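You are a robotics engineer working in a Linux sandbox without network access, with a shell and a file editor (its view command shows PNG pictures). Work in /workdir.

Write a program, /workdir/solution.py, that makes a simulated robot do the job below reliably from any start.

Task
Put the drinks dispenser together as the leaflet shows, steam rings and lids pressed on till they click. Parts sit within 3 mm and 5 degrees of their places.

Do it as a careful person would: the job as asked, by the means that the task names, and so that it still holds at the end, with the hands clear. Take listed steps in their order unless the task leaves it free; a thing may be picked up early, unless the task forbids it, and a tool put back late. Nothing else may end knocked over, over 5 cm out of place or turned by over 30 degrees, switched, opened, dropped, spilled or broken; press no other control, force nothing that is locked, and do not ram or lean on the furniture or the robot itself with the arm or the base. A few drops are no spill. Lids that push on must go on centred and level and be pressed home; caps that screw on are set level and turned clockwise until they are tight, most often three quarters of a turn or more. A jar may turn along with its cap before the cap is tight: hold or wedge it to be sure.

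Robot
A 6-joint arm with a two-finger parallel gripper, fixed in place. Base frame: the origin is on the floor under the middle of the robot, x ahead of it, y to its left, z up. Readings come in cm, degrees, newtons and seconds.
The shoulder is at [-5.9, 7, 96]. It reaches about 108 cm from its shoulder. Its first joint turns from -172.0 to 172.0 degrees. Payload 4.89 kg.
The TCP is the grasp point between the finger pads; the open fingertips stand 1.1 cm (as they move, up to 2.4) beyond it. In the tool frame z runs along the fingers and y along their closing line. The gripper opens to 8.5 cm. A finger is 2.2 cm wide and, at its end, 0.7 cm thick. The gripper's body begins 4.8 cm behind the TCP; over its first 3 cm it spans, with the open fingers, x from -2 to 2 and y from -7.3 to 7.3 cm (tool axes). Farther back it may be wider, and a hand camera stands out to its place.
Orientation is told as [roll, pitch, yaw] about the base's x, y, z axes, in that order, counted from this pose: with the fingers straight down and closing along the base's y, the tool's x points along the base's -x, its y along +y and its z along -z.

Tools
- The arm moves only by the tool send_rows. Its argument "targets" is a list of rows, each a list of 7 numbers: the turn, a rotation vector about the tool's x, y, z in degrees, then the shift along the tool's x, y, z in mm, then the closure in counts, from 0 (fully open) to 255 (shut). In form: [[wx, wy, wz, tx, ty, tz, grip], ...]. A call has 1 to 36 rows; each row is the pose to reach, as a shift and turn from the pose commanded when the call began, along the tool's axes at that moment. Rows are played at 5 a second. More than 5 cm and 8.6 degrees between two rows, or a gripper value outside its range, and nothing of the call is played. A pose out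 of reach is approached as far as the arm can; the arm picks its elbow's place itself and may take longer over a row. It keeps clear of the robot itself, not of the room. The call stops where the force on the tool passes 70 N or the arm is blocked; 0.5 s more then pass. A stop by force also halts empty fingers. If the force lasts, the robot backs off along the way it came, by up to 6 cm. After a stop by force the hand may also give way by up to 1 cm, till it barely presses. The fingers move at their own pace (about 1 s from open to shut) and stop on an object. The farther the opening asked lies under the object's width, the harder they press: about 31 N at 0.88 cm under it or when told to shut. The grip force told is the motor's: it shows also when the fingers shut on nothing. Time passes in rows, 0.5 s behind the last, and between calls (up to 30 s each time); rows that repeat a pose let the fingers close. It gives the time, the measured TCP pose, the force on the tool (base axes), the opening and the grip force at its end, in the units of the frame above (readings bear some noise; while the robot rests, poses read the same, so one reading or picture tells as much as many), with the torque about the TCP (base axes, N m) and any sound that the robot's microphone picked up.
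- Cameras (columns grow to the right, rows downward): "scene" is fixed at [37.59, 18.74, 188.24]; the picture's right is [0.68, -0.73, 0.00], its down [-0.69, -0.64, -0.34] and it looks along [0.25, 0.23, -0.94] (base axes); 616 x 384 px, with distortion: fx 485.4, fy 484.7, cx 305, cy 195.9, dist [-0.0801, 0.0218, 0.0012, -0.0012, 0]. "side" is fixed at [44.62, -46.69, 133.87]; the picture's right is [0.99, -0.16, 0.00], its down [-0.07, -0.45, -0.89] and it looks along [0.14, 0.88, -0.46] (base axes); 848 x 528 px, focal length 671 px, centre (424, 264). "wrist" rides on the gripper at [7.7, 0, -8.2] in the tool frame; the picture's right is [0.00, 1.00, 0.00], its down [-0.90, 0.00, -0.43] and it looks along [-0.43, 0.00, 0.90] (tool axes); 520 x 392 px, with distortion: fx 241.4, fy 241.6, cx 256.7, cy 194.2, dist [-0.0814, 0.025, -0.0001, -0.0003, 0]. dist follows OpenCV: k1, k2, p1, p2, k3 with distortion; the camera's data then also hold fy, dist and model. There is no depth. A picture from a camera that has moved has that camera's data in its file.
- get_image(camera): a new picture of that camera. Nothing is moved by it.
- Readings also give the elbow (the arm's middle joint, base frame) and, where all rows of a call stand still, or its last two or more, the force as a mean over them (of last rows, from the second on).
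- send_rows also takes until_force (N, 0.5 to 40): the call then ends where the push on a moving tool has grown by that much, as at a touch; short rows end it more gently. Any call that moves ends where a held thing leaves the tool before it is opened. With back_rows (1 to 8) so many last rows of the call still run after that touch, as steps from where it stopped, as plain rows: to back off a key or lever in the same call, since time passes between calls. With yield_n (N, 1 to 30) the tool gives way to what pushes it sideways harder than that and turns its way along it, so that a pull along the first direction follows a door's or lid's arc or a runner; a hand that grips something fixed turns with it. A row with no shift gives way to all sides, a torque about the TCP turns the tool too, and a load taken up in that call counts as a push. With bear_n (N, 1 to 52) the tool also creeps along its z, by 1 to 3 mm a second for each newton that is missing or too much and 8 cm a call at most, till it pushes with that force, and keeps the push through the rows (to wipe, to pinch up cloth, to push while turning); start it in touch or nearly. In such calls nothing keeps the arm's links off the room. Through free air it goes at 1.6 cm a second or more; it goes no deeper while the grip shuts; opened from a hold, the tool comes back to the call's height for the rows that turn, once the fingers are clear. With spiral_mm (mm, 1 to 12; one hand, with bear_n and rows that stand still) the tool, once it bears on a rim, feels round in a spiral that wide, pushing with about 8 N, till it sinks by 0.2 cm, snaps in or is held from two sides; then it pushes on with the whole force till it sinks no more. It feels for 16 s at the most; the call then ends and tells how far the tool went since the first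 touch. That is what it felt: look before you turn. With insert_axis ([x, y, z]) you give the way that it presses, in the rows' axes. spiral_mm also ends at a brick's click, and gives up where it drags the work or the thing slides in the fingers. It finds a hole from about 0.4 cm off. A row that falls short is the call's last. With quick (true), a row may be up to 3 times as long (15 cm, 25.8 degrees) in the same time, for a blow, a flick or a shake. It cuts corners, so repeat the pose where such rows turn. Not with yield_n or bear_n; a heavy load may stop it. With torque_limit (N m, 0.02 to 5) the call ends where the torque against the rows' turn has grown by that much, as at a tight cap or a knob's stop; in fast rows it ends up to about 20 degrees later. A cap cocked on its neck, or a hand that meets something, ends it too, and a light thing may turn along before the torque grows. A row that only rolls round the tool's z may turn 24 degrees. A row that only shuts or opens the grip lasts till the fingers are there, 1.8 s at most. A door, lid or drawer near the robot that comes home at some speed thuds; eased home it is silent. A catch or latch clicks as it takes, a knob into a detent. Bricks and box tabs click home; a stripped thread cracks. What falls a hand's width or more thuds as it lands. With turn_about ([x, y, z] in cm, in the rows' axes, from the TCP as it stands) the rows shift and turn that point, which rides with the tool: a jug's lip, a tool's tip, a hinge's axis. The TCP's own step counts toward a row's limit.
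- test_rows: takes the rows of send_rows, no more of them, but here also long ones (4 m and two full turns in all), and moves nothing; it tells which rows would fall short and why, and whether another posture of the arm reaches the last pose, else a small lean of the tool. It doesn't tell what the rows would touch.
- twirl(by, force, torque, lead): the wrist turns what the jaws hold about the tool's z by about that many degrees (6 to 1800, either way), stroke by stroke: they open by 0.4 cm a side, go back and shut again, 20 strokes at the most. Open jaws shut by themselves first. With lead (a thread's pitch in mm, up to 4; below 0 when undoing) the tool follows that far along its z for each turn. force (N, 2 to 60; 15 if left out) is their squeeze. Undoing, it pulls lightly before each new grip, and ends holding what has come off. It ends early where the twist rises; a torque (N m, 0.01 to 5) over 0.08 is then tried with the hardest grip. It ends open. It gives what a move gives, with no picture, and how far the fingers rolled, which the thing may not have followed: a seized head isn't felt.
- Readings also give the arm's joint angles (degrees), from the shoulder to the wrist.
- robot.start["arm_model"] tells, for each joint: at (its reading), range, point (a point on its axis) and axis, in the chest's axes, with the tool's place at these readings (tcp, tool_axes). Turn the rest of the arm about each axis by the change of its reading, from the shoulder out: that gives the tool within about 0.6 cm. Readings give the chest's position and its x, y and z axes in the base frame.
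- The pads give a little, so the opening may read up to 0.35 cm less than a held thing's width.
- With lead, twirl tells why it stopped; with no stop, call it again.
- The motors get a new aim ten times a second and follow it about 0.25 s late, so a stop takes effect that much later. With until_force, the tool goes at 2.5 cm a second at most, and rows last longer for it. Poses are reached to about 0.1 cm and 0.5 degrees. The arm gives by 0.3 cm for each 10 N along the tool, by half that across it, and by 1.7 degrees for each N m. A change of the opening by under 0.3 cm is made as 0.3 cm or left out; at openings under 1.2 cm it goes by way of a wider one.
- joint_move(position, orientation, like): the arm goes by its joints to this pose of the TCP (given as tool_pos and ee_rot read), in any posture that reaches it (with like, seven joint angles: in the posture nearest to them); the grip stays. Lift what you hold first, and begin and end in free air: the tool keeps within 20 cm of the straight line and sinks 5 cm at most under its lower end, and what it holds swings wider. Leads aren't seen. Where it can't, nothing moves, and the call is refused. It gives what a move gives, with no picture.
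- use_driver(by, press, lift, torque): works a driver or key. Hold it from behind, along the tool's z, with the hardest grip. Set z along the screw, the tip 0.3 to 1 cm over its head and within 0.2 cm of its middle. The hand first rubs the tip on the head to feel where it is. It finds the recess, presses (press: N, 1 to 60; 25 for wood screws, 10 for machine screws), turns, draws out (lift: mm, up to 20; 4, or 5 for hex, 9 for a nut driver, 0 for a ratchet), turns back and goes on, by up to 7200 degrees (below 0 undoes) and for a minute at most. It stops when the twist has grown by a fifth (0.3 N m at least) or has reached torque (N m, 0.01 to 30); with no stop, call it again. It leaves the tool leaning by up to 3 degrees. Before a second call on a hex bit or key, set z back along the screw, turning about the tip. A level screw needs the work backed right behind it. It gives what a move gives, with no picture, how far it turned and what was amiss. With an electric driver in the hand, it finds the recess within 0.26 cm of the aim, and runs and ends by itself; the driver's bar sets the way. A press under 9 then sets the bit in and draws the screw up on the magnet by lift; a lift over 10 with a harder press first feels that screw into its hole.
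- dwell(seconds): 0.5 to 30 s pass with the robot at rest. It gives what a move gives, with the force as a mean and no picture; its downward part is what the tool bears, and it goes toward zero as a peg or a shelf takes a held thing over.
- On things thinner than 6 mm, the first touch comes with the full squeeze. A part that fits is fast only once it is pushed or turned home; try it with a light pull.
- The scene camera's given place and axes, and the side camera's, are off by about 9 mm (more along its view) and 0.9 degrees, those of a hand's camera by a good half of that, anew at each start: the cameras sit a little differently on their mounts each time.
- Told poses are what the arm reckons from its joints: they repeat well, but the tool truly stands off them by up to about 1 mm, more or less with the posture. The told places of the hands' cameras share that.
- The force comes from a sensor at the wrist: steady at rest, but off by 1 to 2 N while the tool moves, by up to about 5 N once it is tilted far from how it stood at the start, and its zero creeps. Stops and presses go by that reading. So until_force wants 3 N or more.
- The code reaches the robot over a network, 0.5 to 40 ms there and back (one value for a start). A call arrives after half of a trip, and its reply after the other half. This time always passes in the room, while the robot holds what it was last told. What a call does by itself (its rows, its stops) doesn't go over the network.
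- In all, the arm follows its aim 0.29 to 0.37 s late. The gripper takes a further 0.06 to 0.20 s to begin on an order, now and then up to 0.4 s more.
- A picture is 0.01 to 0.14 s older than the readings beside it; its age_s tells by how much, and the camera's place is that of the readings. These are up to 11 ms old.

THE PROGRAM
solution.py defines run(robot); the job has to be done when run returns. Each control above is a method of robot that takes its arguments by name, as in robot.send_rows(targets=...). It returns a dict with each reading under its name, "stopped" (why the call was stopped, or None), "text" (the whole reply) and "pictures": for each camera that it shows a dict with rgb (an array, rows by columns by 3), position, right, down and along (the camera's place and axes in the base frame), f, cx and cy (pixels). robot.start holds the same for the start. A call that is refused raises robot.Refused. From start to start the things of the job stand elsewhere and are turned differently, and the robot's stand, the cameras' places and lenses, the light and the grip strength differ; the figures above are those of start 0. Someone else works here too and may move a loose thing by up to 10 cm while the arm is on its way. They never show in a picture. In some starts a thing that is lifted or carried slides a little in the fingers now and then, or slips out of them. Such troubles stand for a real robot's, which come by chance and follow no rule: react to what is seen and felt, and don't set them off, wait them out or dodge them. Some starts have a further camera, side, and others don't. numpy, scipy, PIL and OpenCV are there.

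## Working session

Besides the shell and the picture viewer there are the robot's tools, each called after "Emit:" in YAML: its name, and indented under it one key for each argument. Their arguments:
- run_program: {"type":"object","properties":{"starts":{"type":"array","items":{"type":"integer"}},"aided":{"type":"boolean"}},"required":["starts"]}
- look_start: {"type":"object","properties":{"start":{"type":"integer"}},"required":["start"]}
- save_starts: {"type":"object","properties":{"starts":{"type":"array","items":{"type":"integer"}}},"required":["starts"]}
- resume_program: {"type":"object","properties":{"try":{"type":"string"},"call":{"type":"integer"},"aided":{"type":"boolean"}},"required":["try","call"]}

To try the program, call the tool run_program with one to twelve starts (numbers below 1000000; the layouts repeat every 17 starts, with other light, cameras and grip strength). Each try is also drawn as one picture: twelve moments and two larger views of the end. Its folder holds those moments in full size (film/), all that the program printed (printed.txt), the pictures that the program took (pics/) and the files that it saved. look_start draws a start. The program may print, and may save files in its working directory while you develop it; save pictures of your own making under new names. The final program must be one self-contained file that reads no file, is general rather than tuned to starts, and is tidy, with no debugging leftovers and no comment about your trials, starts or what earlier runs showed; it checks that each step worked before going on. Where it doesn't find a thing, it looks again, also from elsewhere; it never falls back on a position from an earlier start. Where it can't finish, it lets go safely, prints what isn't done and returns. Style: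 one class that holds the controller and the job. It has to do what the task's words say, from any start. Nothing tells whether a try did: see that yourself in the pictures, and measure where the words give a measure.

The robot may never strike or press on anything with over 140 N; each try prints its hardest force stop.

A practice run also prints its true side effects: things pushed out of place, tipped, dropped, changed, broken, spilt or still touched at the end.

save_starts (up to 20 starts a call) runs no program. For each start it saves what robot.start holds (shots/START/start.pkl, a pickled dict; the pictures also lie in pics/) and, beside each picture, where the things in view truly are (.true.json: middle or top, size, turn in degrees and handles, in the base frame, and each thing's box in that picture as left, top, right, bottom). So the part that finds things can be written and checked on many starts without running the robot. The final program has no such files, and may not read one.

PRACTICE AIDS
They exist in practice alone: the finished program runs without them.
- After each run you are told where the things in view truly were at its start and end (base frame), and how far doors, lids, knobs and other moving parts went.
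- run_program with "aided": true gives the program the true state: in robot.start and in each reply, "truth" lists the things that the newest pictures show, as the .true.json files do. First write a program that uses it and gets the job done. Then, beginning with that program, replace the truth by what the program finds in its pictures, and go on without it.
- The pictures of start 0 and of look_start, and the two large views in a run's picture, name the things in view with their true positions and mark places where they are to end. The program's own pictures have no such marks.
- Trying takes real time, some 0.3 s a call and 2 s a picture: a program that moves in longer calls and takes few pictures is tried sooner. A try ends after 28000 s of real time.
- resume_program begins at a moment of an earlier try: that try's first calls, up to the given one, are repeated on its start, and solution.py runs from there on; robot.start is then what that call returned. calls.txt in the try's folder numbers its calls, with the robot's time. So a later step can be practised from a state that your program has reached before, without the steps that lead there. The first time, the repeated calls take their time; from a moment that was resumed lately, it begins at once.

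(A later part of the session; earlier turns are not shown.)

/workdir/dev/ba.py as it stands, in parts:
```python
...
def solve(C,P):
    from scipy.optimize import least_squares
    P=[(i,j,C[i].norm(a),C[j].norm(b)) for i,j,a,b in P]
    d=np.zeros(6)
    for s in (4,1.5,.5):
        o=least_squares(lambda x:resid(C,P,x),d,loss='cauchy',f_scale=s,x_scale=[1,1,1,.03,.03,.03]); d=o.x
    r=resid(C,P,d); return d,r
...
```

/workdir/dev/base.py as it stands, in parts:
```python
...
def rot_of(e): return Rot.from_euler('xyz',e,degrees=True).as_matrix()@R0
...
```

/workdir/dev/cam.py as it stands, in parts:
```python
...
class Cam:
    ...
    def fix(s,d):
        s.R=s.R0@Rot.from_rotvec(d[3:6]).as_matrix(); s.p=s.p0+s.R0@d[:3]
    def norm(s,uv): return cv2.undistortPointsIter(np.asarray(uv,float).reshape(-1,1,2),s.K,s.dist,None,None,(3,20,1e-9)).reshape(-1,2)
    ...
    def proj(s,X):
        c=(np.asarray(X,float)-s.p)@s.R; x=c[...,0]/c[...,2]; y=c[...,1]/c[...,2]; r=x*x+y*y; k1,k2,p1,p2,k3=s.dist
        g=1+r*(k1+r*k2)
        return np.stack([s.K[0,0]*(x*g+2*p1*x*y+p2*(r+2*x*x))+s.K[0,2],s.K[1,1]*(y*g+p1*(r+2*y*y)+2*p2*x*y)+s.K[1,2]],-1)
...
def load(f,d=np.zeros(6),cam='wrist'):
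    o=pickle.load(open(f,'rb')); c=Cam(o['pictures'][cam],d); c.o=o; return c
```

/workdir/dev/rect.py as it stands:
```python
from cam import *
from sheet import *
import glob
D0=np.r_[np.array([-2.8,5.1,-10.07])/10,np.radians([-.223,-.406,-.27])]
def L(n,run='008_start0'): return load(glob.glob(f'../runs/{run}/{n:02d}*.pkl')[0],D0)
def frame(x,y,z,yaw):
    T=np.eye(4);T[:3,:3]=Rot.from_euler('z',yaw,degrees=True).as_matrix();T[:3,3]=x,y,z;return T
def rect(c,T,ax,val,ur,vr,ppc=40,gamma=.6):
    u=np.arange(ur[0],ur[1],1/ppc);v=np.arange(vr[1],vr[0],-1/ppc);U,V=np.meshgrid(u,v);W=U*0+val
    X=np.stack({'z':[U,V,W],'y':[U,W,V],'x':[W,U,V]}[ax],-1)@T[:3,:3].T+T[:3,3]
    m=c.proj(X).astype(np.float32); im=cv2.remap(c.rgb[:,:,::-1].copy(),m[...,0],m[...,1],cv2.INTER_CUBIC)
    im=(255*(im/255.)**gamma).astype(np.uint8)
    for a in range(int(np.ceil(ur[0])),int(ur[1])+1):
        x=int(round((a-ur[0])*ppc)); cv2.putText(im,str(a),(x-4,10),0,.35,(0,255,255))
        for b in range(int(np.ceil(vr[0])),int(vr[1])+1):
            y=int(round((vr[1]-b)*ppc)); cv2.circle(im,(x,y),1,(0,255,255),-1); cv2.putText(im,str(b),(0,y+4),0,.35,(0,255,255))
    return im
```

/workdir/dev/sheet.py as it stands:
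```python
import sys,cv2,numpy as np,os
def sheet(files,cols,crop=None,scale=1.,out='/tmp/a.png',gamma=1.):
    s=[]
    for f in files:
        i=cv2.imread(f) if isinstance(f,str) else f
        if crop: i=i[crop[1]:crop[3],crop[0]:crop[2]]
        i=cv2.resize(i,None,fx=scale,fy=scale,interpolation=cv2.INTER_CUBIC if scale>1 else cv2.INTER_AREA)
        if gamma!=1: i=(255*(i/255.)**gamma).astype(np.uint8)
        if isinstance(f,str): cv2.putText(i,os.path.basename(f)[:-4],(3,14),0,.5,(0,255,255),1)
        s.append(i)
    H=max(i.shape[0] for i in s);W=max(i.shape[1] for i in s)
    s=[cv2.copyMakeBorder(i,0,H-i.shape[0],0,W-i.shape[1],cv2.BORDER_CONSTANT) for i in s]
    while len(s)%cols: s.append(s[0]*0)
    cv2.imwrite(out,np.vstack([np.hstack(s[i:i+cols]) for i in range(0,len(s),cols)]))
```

View /tmp/a.png

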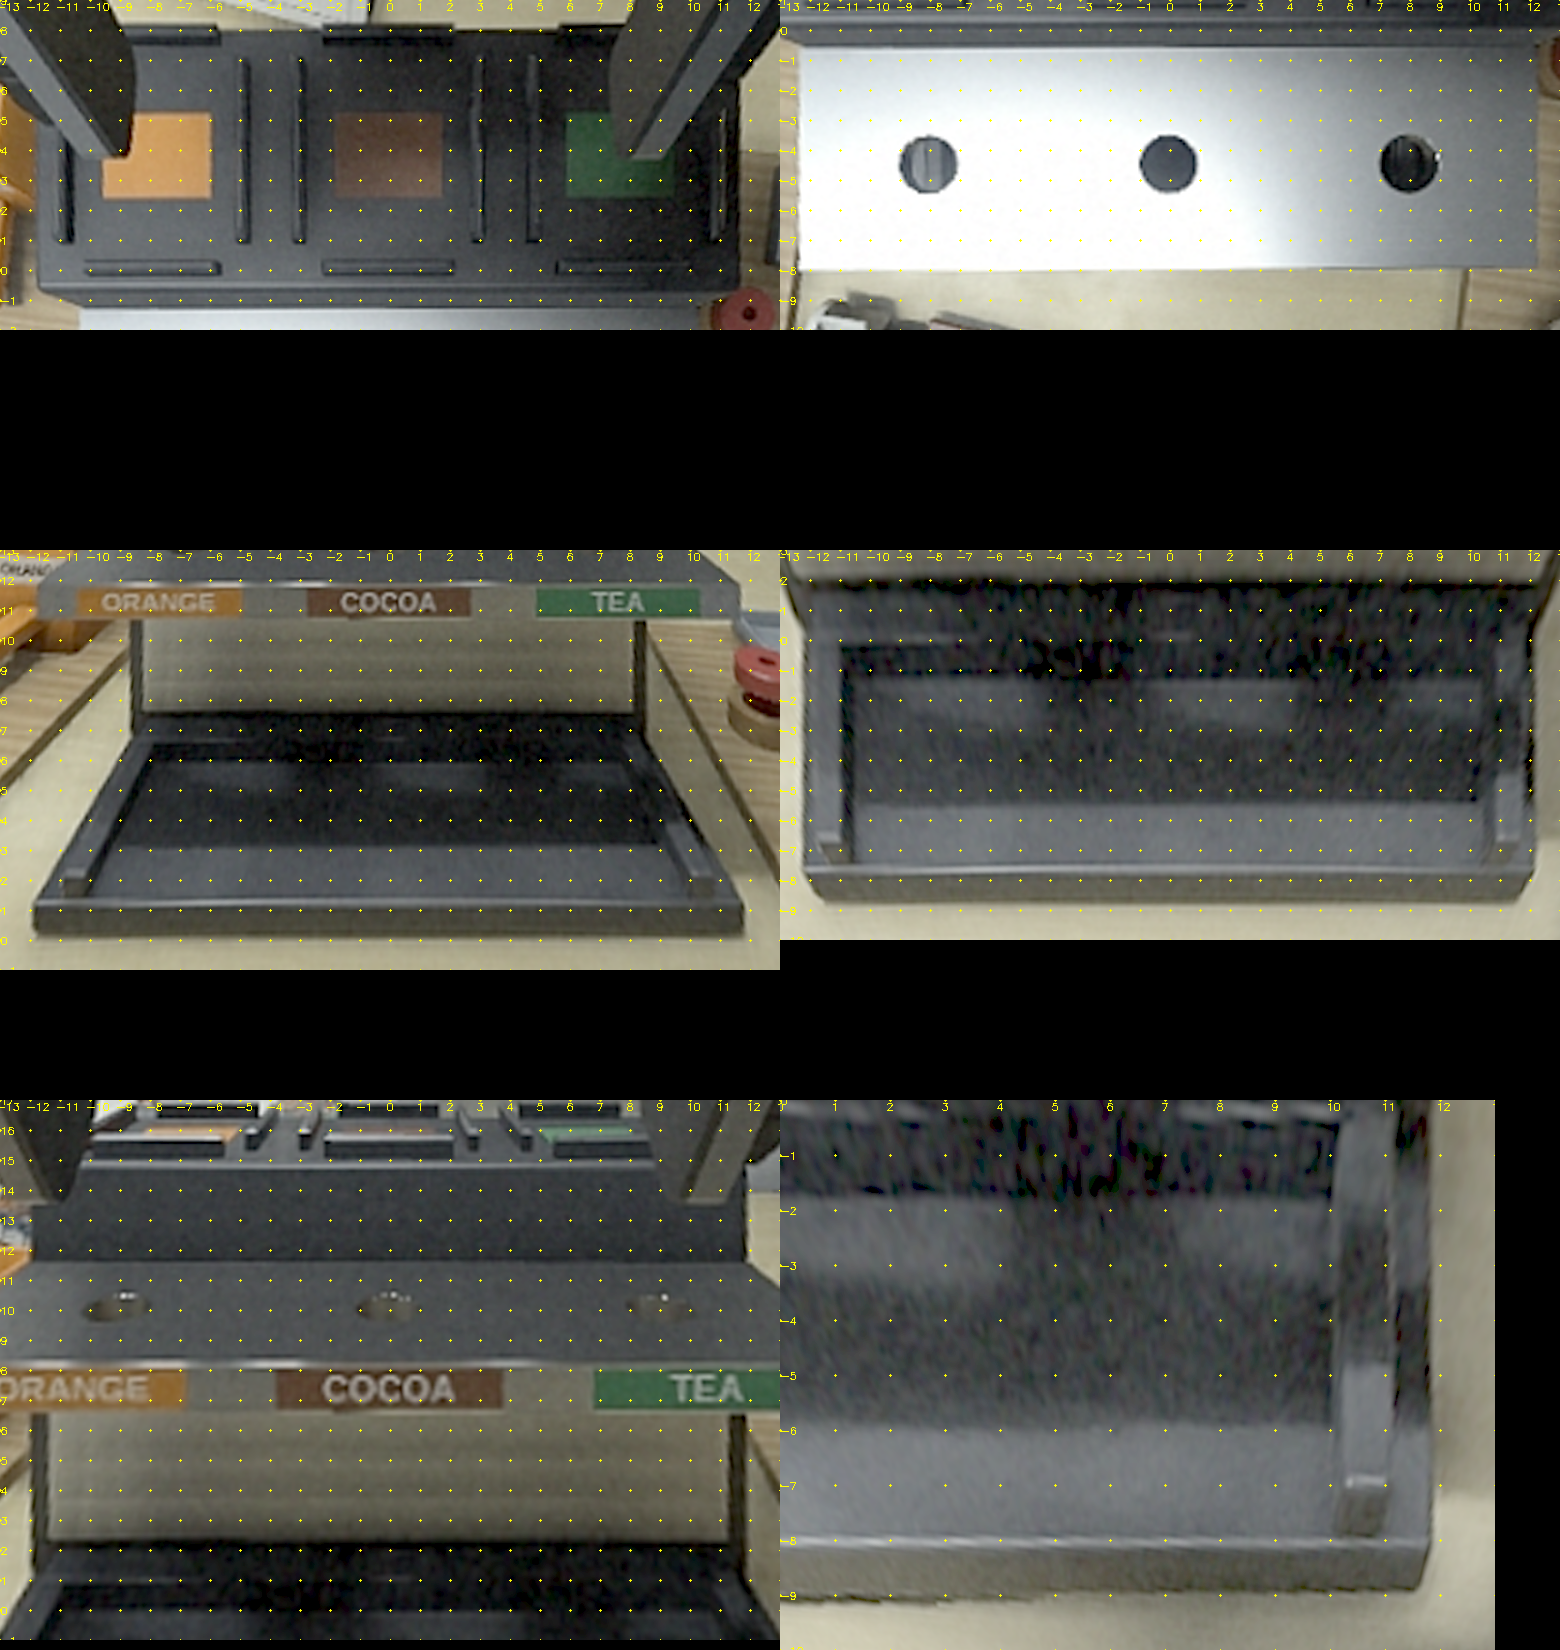

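```bash
cd /workdir/dev; cat > fitdev.py <<'EOF'
from rect import *
from scipy.optimize import least_squares
def boxedges(b):
    lo,hi=np.array(b[0::2]),np.array(b[1::2]);E=[]
    for a in range(3):
        for i in (0,1):
            for j in (0,1):
                p=lo.copy();p[(a+1)%3]=(lo,hi)[i][(a+1)%3];p[(a+2)%3]=(lo,hi)[j][(a+2)%3];q=p.copy();q[a]=hi[a];E.append((p,q))
    return E
def rectedges(x0,x1,y0,y1,z): 
    P=np.array([[x0,y0,z],[x1,y0,z],[x1,y1,z],[x0,y1,z]],float);return [(P[i],P[(i+1)%4]) for i in range(4)]
def samples(m,eye,n=10):
    P=[];Tn=[];t=(np.arange(n)+.5)/n*.9+.05
    for p,q in m.get('segs',[])+[e for b in m.get('boxes',[]) for e in boxedges(b)]:
        p=np.array(p,float);q=np.array(q,float);P.append(p+t[:,None]*(q-p));Tn.append(np.tile((q-p)/np.linalg.norm(q-p),(n,1)))
    a=np.arange(32)/32*2*np.pi
    circ=list(m.get('circles',[]))
    for pr in m.get('lathes',[]):
        circ+=[(0,0,z,r) for r,z in pr if r>0]
        for (r0,z0),(r1,z1) in zip(pr,pr[1:]):
            if z1>z0+1e-3 and r0>0:
                k=(r1-r0)/(z1-z0);c=np.clip((r0+k*(eye[2]-z0))/np.hypot(*eye[:2]),-1,1)
                for s in (-1,1):
                    ph=np.arctan2(eye[1],eye[0])+s*np.arccos(c);e=np.array([np.cos(ph),np.sin(ph),0])
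                    p=e*r0+[0,0,z0];q=e*r1+[0,0,z1];P.append(p+t[:,None]*(q-p));Tn.append(np.tile((q-p)/np.linalg.norm(q-p)*(abs(c)<1),(n,1)))
    for x,y,z,r in circ:
        P.append(np.c_[x+r*np.cos(a),y+r*np.sin(a),z+0*a]);Tn.append(np.c_[-np.sin(a),np.cos(a),0*a])
    return np.vstack(P),np.vstack(Tn)
def hidden(m,P,eye):
    from matplotlib_free import inpoly
    d=eye-P;d/=np.linalg.norm(d,axis=1)[:,None];h=np.zeros(len(P),bool)
    for b in m.get('boxes',[])+m.get('solid',[]):
        lo,hi=np.array(b[0::2])+.02,np.array(b[1::2])-.02
        t0=(lo-P)/d;t1=(hi-P)/d;a=np.minimum(t0,t1).max(1);c=np.maximum(t0,t1).min(1);h|=(c>np.maximum(a,0))
    for pr in m.get('lathes',[]):
        Q=P[:,None]+d[:,None]*np.arange(.08,7,.06)[:,None];h|=inpoly(pr,np.hypot(Q[...,0],Q[...,1]),Q[...,2]).any(1)
    return h
def grad(c):
    if not hasattr(c,'g'): c.g=cv2.GaussianBlur(np.sqrt(c.rgb.astype(np.float32)+4)*16,(0,0),.5)
    return c.g
def search(c,u,n,Lr):
    s=np.arange(-Lr-1,Lr+1.01,.25);tn=n[:,::-1]*[1,-1];pr=0
    for k in (-1.5,-.5,.5,1.5):
        q=(u[:,None]+n[:,None]*s[:,None]+k*tn[:,None]).astype(np.float32);pr=pr+cv2.remap(grad(c),q[...,0],q[...,1],cv2.INTER_CUBIC)/4
    g=np.linalg.norm(pr[:,4:]-pr[:,:-4],axis=2);s=s[2:-2]
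    pk=(g[:,1:-1]>=g[:,:-2])&(g[:,1:-1]>g[:,2:]);sc=g[:,1:-1]*pk*np.exp(-.5*(s[1:-1]/Lr*1.3)**2);i=sc.argmax(1)+1;r=np.arange(len(u))
    a,b,e=g[r,i-1],g[r,i],g[r,i+1];o=s[i]+.25*.5*(a-e)/np.minimum(a-2*b+e,-1e-6)
    return o,b*(sc.max(1)>0)
def pose(T,x): 
    D=np.eye(4);D[:3,:3]=Rot.from_rotvec(x[3:]).as_matrix();D[:3,3]=x[:3];return T@D
def fit(objs,dims,free,he=None,ranges=(5,4,3,2,1.5,1.5),fithe=False):
    """objs: list of dict(model,T,views,dof)"""
    he=D0.copy() if he is None else he.copy();dims=dict(dims)
    for Lr in ranges:
        obs=[]
        for o in objs:
            m=o['model'](dims)
            for c in o['views']:
                c.fix(he);T=o['T'];eye=(c.p-T[:3,3])@T[:3,:3];P,Tn=samples(m,eye);X=P@T[:3,:3].T+T[:3,3]
                u=c.proj(X);t=c.proj(X+.05*Tn@T[:3,:3].T)-u;ln=np.linalg.norm(t,axis=1);zc=(X-c.p)@c.R[:,2]
                ok=(ln>.1)&(zc>.55*np.linalg.norm(X-c.p,axis=1))&(u[:,0]>8)&(u[:,0]<512)&(u[:,1]>8)&(u[:,1]<325)&((u[:,1]<215)|((u[:,0]>195)&(u[:,0]<330)))&~hidden(m,P,eye)
                if ok.sum()<3: continue
                n=(t[ok]/ln[ok,None])[:,::-1]*[1,-1];off,g=search(c,u[ok],n,Lr);k=g>6
                obs.append((o,c,np.nonzero(ok)[0][k],(u[ok]+n*off[:,None])[k],n[k],np.minimum(g[k]/25,1),eye))
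        def unpack(x):
            d=dict(dims);d.update({f:dims[f]+x[i] for i,f in enumerate(free)});i=len(free);Ts=[]
            for o in objs:
                y=np.zeros(6);y[o['dof']]=x[i:i+len(o['dof'])];i+=len(o['dof']);Ts.append(pose(o['T'],y))
            return d,Ts,(he+x[i:] if fithe else he)
        def res(x):
            d,Ts,h=unpack(x);r=[];M={id(o):(o['model'](d),T) for o,T in zip(objs,Ts)};cache={}
            for o,c,i,u,n,w,eye in obs:
                m,T=M[id(o)];c.fix(h)
                if 'lathes' in m or id(o) not in cache: cache[id(o)]=samples(m,eye)[0]
                P=cache[id(o)][i];r.append(w*((c.proj(P@T[:3,:3].T+T[:3,3])-u)*n).sum(1))
            return np.concatenate(r+[x*.3])
        N=len(free)+sum(len(o['dof']) for o in objs)+6*fithe
        r0=res(np.zeros(N));J=np.array([(res(np.eye(N)[i]*1e-4)-r0)/1e-4 for i in range(N)]).T;x=np.zeros(N)
        for it in range(8):
            w=1/(1+((r0+J@x)/(Lr/4))**2);x=-np.linalg.solve(J.T@(J*w[:,None]),J.T@(w*r0))
        dims,Ts,he=unpack(x)
        for o,T in zip(objs,Ts): o['T']=T
    print('n',len(r0),'med',np.median(abs(r0+J@x)).round(3),{f:round(float(dims[f]),2) for f in free})
    return dims,he
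def show(o,dims,c,he,size=400,gamma=.65):
    c.fix(he);m=o['model'](dims);T=o['T'];eye=(c.p-T[:3,3])@T[:3,:3];P,_=samples(m,eye);u=c.proj(P[~hidden(m,P,eye)]@T[:3,:3].T+T[:3,3])
    lo=np.maximum(u.min(0),0);hi=np.minimum(u.max(0),[520,392]);ce=(lo+hi)/2;s=size/((hi-lo).max()+10)
    A=np.array([[s,0,size/2-s*ce[0]],[0,s,size/2-s*ce[1]]]);im=cv2.warpAffine(c.rgb[:,:,::-1].copy(),A,(size,size),flags=cv2.INTER_CUBIC);im=(255*(im/255.)**gamma).astype(np.uint8)
    for p in u@A[:,:2].T+A[:,2]: cv2.circle(im,tuple((p*16).astype(int)),16,(255,0,255),-1,cv2.LINE_AA,4)
    return im
def pp(T): return T[:3,3].round(2),Rot.from_matrix(T[:3,:3]).as_euler('xyz',degrees=True).round(1)
EOF
cat > matplotlib_free.py <<'EOF'
import numpy as np,cv2
def inpoly(pr,r,z):
    S=200;im=np.zeros((9*S,4*S),np.uint8);cv2.fillPoly(im,[((np.array(pr)+[0,1])*S).round().astype(np.int32)],1);im=cv2.erode(im,np.ones((7,7),np.uint8))
    return im[np.clip((z+1)*S,0,9*S-1).astype(int),np.clip(r*S,0,4*S-1).astype(int)]>0
EOF
cat > f1.py <<'EOF'
from fitdev import *
def body(d):
    g=type('G',(),d);B=[(-g.w,g.w,g.yw,g.yb,0,g.top),(-g.w,g.w,g.yf,g.yw,0,g.base),(-g.sw,g.sw,g.ys,g.yw,g.s0,g.s1)]
    B+=[(g.ri,g.ro,g.ry,g.yw,g.base,g.rz),(-g.ro,-g.ri,g.ry,g.yw,g.base,g.rz),(-g.ri,g.ri,g.stop,g.yw,g.base,g.sz)]
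    S=[];C=[]
    for k in (-1,0,1):
        x=k*g.pitch;S+=rectedges(x-g.pw,x+g.pw,g.cy-g.ph,g.cy+g.ph,g.top+.02);C.append((x,g.hy,g.s1+.01,g.hr))
        for s in (-1,1):
            B.append((*sorted([x+s*g.gi,x+s*g.go]),g.cy-g.gl,g.cy+g.gl,g.top,g.gz));B.append((x-g.el,x+g.el,*sorted([g.cy+s*g.ei,g.cy+s*g.eo]),g.top,g.gz))
        S+=[((x+s*g.lw,g.ys-.02,g.s0+.1),(x+s*g.lw,g.ys-.02,g.s1-.1)) for s in (-1,1)]
    return dict(boxes=B,segs=S,circles=C)
dims=dict(w=11.7,yw=-.5,yb=8.1,top=15,yf=-8.1,base=1,sw=11.7,ys=-8.1,s0=10.6,s1=11.6,ri=10.2,ro=11,ry=-7.7,rz=1.8,stop=-1.6,sz=2,pitch=7.7,pw=1.8,ph=1.4,cy=3.9,hy=-4.5,hr=.93,gi=2.8,go=3.2,gl=3,gz=15.8,el=2.2,ei=3.8,eo=4.2,lw=2.7)
if __name__=='__main__':
    o=dict(model=body,T=frame(66.8,50.3,74,-38),views=[L(i) for i in range(9)],dof=[0,1,5])
    o2=dict(model=body,T=frame(70.3,55.3,74,-38),views=[L(i) for i in range(9,19)],dof=[0,1,5])
    dims,he=fit([o,o2],dims,[],fithe=True,ranges=(6,4))
    dims,he=fit([o,o2],dims,[k for k in dims if k!='yb'],he,fithe=True,ranges=(4,3,2,2,1.5,1.5))
    print(he[:3]*10,np.degrees(he[3:]),pp(o['T']),pp(o2['T']))
    pickle.dump((dims,he),open('body.pkl','wb'))
    sheet([show(o,dims,o['views'][i],he,750) for i in (2,6)]+[show(o2,dims,o2['views'][i],he,750) for i in (3,6)],2)
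EOF
python3 f1.py
```

```text
n 20327 med 0.745 {}
n 20650 med 0.2 {'w': 11.89, 'yw': -0.77, 'top': 14.99, 'yf': -8.33, 'base': 1.23, 'sw': 11.98, 'ys': -7.99, 's0': 10.49, 's1': 11.69, 'ri': 10.16, 'ro': 10.95, 'ry': -8.32, 'rz': 2.1, 'stop': -2.19, 'sz': 2.17, 'pitch': 7.79, 'pw': 1.81, 'ph': 1.41, 'cy': 3.8, 'hy': -4.58, 'hr': 0.94, 'gi': 2.76, 'go': 3.17, 'gl': 2.99, 'gz': 15.63, 'el': 2.19, 'ei': 3.67, 'eo': 4.06, 'lw': 2.79}
[ -3.14554805   5.24404568 -10.06308184] [-0.2417182  -0.35273869 -0.30253989] (array([66.81, 50.43, 74.  ]), array([  0. ,   0. , -37.9])) (array([70.28, 55.35, 74.  ]), array([  0. ,   0. , -37.9]))
```

View /tmp/a.png

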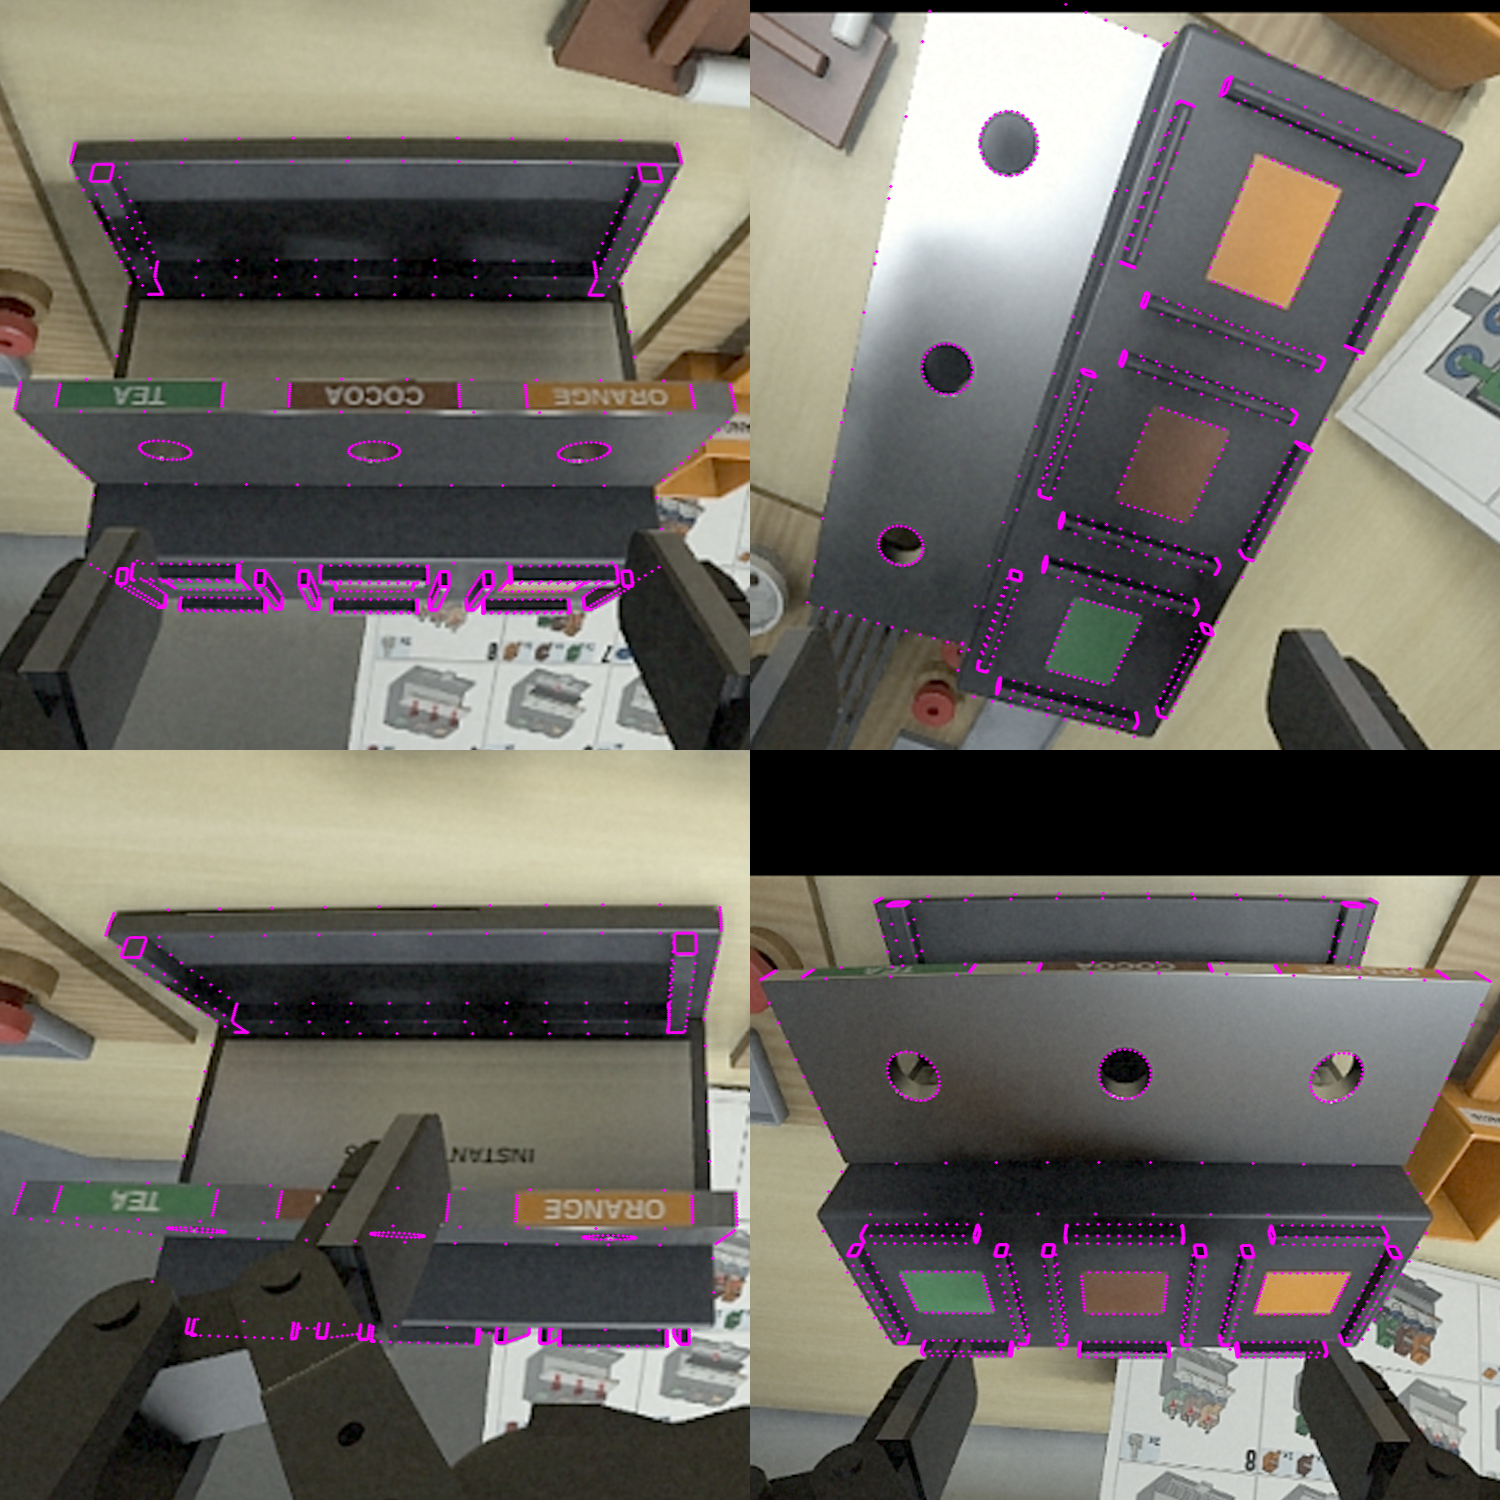

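```bash
cd /workdir/dev; cat > f2.py <<'EOF'
from fitdev import *
bd,he=pickle.load(open('body.pkl','rb'))
G=lambda d:type('G',(),d)
def noz(d):
    g=G(d);return dict(lathes=[[(g.h,0),(g.r,0),(g.r,g.z1),(g.R,g.z1),(g.R,g.H),(g.h,g.H)]])
def fun(d):
    g=G(d);return dict(lathes=[[(g.r-.3,0),(g.r,0),(g.r,g.z1),(g.R,g.z2),(g.R,g.H),(g.Ri,g.H),(g.Ri,g.z3),(g.rf,g.zf),(g.h,g.zf),(g.h,g.zf-.3),(g.r-.3,g.zf-.3)]])
def ring(d):
    g=G(d);return dict(lathes=[[(g.h,0),(g.r,0),(g.r,g.z1),(g.R,g.z1),(g.R,g.H),(g.h,g.H)]])
def sti(d):
    g=G(d);return dict(lathes=[[(g.h,0),(g.R,0),(g.R,g.z1),(g.r,g.z1),(g.r,g.H),(0,g.H),(0,1.5),(g.h,1.5)]],boxes=[(-g.v,g.v,-g.t,g.t,g.z1,g.z2),(-g.t,g.t,-g.v,g.v,g.z1,g.z2)])
def lid(d):
    g=G(d);return dict(boxes=[(-g.a,g.a,-g.b,g.b,g.z1,g.z2),(-g.pa,g.pa,-g.pb,g.pb,0,g.z1),(-g.ha,g.ha,-g.hb,g.hb,g.z2,g.H)])
def can(d):
    g=G(d);return dict(segs=boxedges((-g.a,g.a,-g.b,g.b,0,g.H))+boxedges((-g.a+g.w,g.a-g.w,-g.b+g.w,g.b-g.w,g.fl,g.H)),boxes=[(-g.sa,g.sa,g.sy,-g.b,g.s0,g.s1)],circles=[(0,0,g.ph,g.pr)],
      solid=[(-g.a,-g.a+g.w,-g.b,g.b,0,g.H),(g.a-g.w,g.a,-g.b,g.b,0,g.H),(-g.a,g.a,-g.b,-g.b+g.w,0,g.H),(-g.a,g.a,g.b-g.w,g.b,0,g.H),(-g.a,g.a,-g.b,g.b,0,g.fl)])
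def pan(d):
    g=G(d);return dict(segs=boxedges((-g.a,g.a,-g.b,g.b,0,g.H))+boxedges((-g.a+g.w,g.a-g.w,-g.b+g.w,g.b-g.w,g.fl,g.H)),boxes=[(-g.sa,g.sa,g.sy,-g.b,g.s0,g.s1)],
      solid=[(-g.a,-g.a+g.w,-g.b,g.b,0,g.H),(g.a-g.w,g.a,-g.b,g.b,0,g.H),(-g.a,g.a,-g.b,-g.b+g.w,0,g.H),(-g.a,g.a,g.b-g.w,g.b,0,g.H),(-g.a,g.a,-g.b,g.b,0,g.fl)])
def grid(d):
    g=G(d);return dict(boxes=[(-g.a,g.a,k*g.p-g.w,k*g.p+g.w,g.z1,g.H) for k in np.arange(6)-2.5]+[(k*g.x-g.rw,k*g.x+g.rw,-g.rl,g.rl,0,g.z1) for k in (-1,0,1)])
def holder(d):
    g=G(d);return dict(lathes=[[(g.h,0),(g.R,0),(g.R,g.H),(g.h,g.H)]])
def V(*n): return [L(i) for i in n]
if __name__=='__main__':
  J=[(noz,dict(h=.35,r=.87,z1=2.2,R=1.4,H=3.2),[((86.9,7.4,74,0),V(27,28,29,32))]),
   (fun,dict(r=1.75,z1=1.3,R=2.6,z2=2.4,H=3.4,Ri=2.3,z3=2.5,rf=1.45,zf=1.2,h=.45),[((79.5,22.2,75,0),V(30,31,33,35,24)),((73.1,28.6,75,0),V(10,11,30))]),
   (ring,dict(h=1.3,r=2.2,z1=.6,R=2.6,H=1.4),[((74.7,17.4,75,0),V(34,35,36,30))]),
   (sti,dict(h=.35,R=1.85,z1=.3,r=.6,H=5.7,v=1.9,t=.12,z2=2.4),[((40.9,67,75,-45),V(42,43,44,38))]),
   (lid,dict(a=2.7,b=3.6,z1=.6,z2=1.2,pa=2.35,pb=3.25,ha=.5,hb=1.7,H=2.4),[((28.5,68,75,-45),V(47,48,49,50))]),
   (can,dict(a=2.7,b=3.6,H=6.6,w=.3,fl=.4,sa=.8,sy=-9.2,s0=1.3,s1=2.5,ph=1.6,pr=.25),[((48.8+1.98,75+1.98,75,-45),V(37,38,39,41)),((42.4+1.98,81.3+1.98,75,-45),V(37,38,39,41))]),
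   (pan,dict(a=10,b=3,H=1.4,w=.3,fl=.3,sa=1.7,sy=-7,s0=.3,s1=1.2),[((92.5+1.41,33.8+1.41,75,-45),V(19,20,21,23,24))]),
   (grid,dict(a=10,p=1.02,w=.25,z1=.6,H=1.1,x=9,rw=.3,rl=2.5),[((84.3,27,75,-45),V(19,20,21,23,24))]),
   (holder,dict(h=1,R=1.7,H=1.2),[((94.8,25.9,75,-45),V(19,20,21,23,24))])]
  out=[];res={}
  for f,d,os_ in J:
    O=[dict(model=f,T=frame(*p),views=v,dof=[0,1] if f in(noz,fun,ring,holder) else [0,1,5]) for p,v in os_]
    if f==lid:
        c=O[0]['views'][0];c.fix(he);hsv=cv2.cvtColor(c.rgb,cv2.COLOR_RGB2HSV);y,x=np.nonzero((abs(hsv[...,0]-72.)<15)&(hsv[...,1]>30)&(hsv[...,2]>60));k=y<230;O[0]['T'][:2,3]=c.onz([[x[k].mean(),y[k].mean()]],76.2)[0,:2]
    print(f.__name__,end=' ');d,_=fit(O,d,[],he,(7,5,3));d,_=fit(O,d,list(d),he,(3,3,2,2,1.5));print('   ',pp(O[0]['T']));res[f.__name__]=d
    out+=[show(O[0],d,c,he,310) for c in O[0]['views'][:4]][:(2 if f==holder else 3)]
  sheet(out,6,scale=.85)
EOF
python3 f2.py
```

```text
noz n 476 med 0.479 {}
n 467 med 0.242 {'h': 0.38, 'r': 0.84, 'z1': 2.16, 'R': 1.38, 'H': 3.18}
    (array([86.89,  7.46, 74.  ]), array([0., 0., 0.]))
fun n 1465 med 0.496 {}
n 1460 med 0.177 {'r': 1.8, 'z1': 1.28, 'R': 2.6, 'z2': 2.38, 'H': 3.37, 'Ri': 2.28, 'z3': 2.38, 'rf': 1.5, 'zf': 1.29, 'h': 0.48}
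    (array([79.46, 22.24, 75.  ]), array([0., 0., 0.]))
ring n 393 med 0.446 {}
n 394 med 0.202 {'h': 1.28, 'r': 2.22, 'z1': 0.57, 'R': 2.58, 'H': 1.39}
    (array([74.68, 17.44, 75.  ]), array([0., 0., 0.]))
sti n 629 med 0.475 {}
n 617 med 0.181 {'h': 0.35, 'R': 1.9, 'z1': 0.38, 'r': 0.7, 'H': 5.53, 'v': 1.89, 't': 0.14, 'z2': 2.35}
    (array([40.87, 67.06, 75.  ]), array([  0. ,   0. , -44.5]))
lid n 593 med 0.761 {}
n 595 med 0.241 {'a': 2.66, 'b': 3.55, 'z1': 0.61, 'z2': 1.35, 'pa': 2.28, 'pb': 3.24, 'ha': 0.48, 'hb': 1.71, 'H': 2.51}
    (array([28.12, 67.05, 75.  ]), array([  0. ,   0. , -44.7]))
can n 1772 med 0.678 {}
n 1740 med 0.301 {'a': 2.61, 'b': 3.54, 'H': 6.58, 'w': 0.18, 'fl': 0.29, 'sa': 0.87, 'sy': -9.12, 's0': 1.71, 's1': 2.59, 'ph': 1.7, 'pr': 0.26}
    (array([50.76, 76.95, 75.  ]), array([  0. ,   0. , -44.8]))
pan n 892 med 0.5 {}
n 1048 med 0.24 {'a': 9.73, 'b': 2.69, 'H': 1.33, 'w': 0.03, 'fl': 0.4, 'sa': 1.75, 'sy': -7.03, 's0': 0.25, 's1': 1.15}
    (array([93.93, 35.3 , 75.  ]), array([  0. ,   0. , -44.9]))
grid n 2040 med 0.53 {}
n 1933 med 0.258 {'a': 9.98, 'p': 1.0, 'w': 0.28, 'z1': 0.51, 'H': 1.04, 'x': 9.17, 'rw': 0.31, 'rl': 2.51}
    (array([84.27, 27.05, 75.  ]), array([  0. ,   0. , -44.9]))
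holder n 464 med 0.461 {}
n 465 med 0.213 {'h': 0.96, 'R': 1.64, 'H': 1.14}
    (array([94.56, 26.05, 75.  ]), array([  0.,   0., -45.]))
```

View /tmp/a.png

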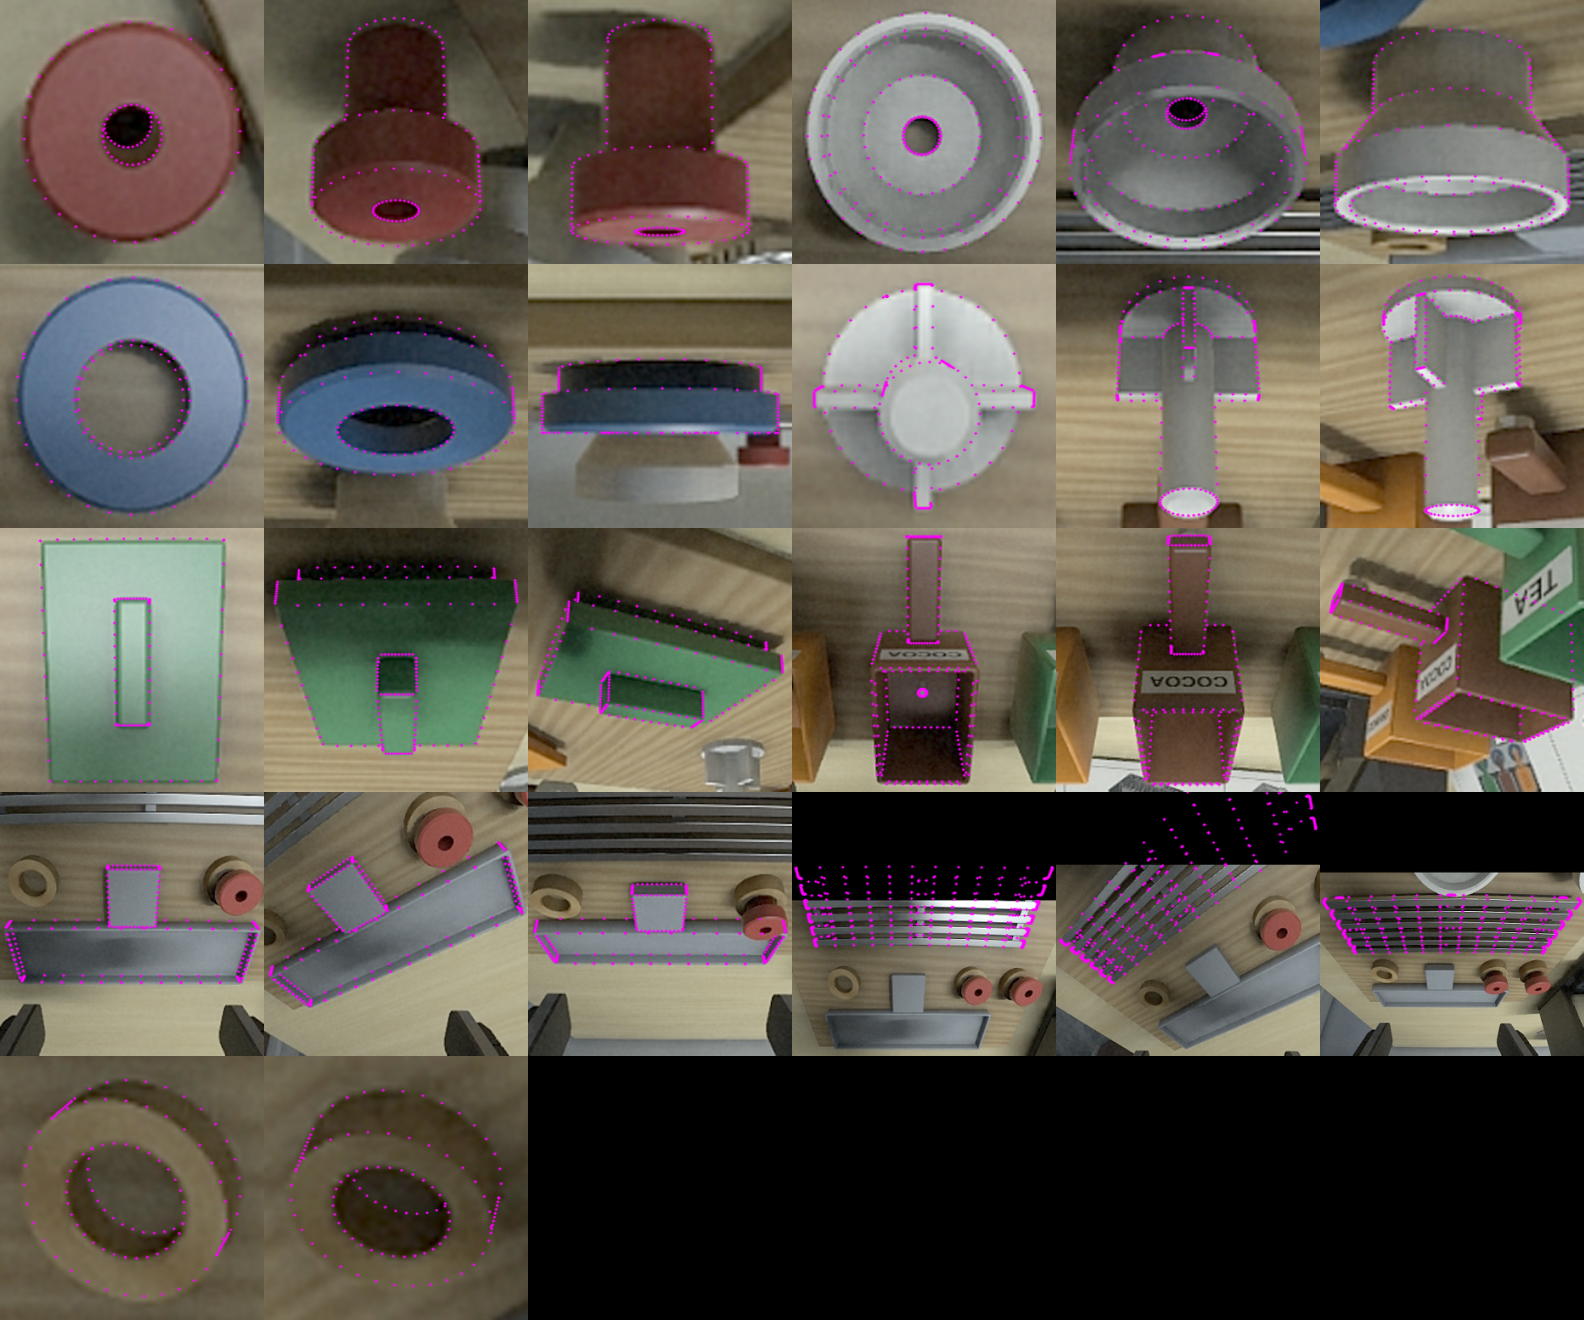

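```bash
cd /workdir/dev
python3 -c "
from rect import *
from base import rot_of
out=[]
for i,ax in enumerate('yxx'):
    c=load(f'../runs/007_start0/g{i}.pkl',cam='side');T=np.eye(4);T[:3,:3]=rot_of(c.o['ee_rot'])@np.diag([-1,1,-1]);T[:3,3]=c.o['tool_pos']
    out.append(rect(c,T,ax,0,(-11,8) if i==0 else (-8,8),(-4,17),30,.45))
sheet(out,3)
"
```

```text
Traceback (most recent call last):
  File "<string>", line 6, in <module>
    c=load(f'../runs/007_start0/g{i}.pkl',cam='side');T=np.eye(4);T[:3,:3]=rot_of(c.o['ee_rot'])@np.diag([-1,1,-1]);T[:3,3]=c.o['tool_pos']
                                                                                  ~~~^^^^^^^^^^
KeyError: 'ee_rot'
```

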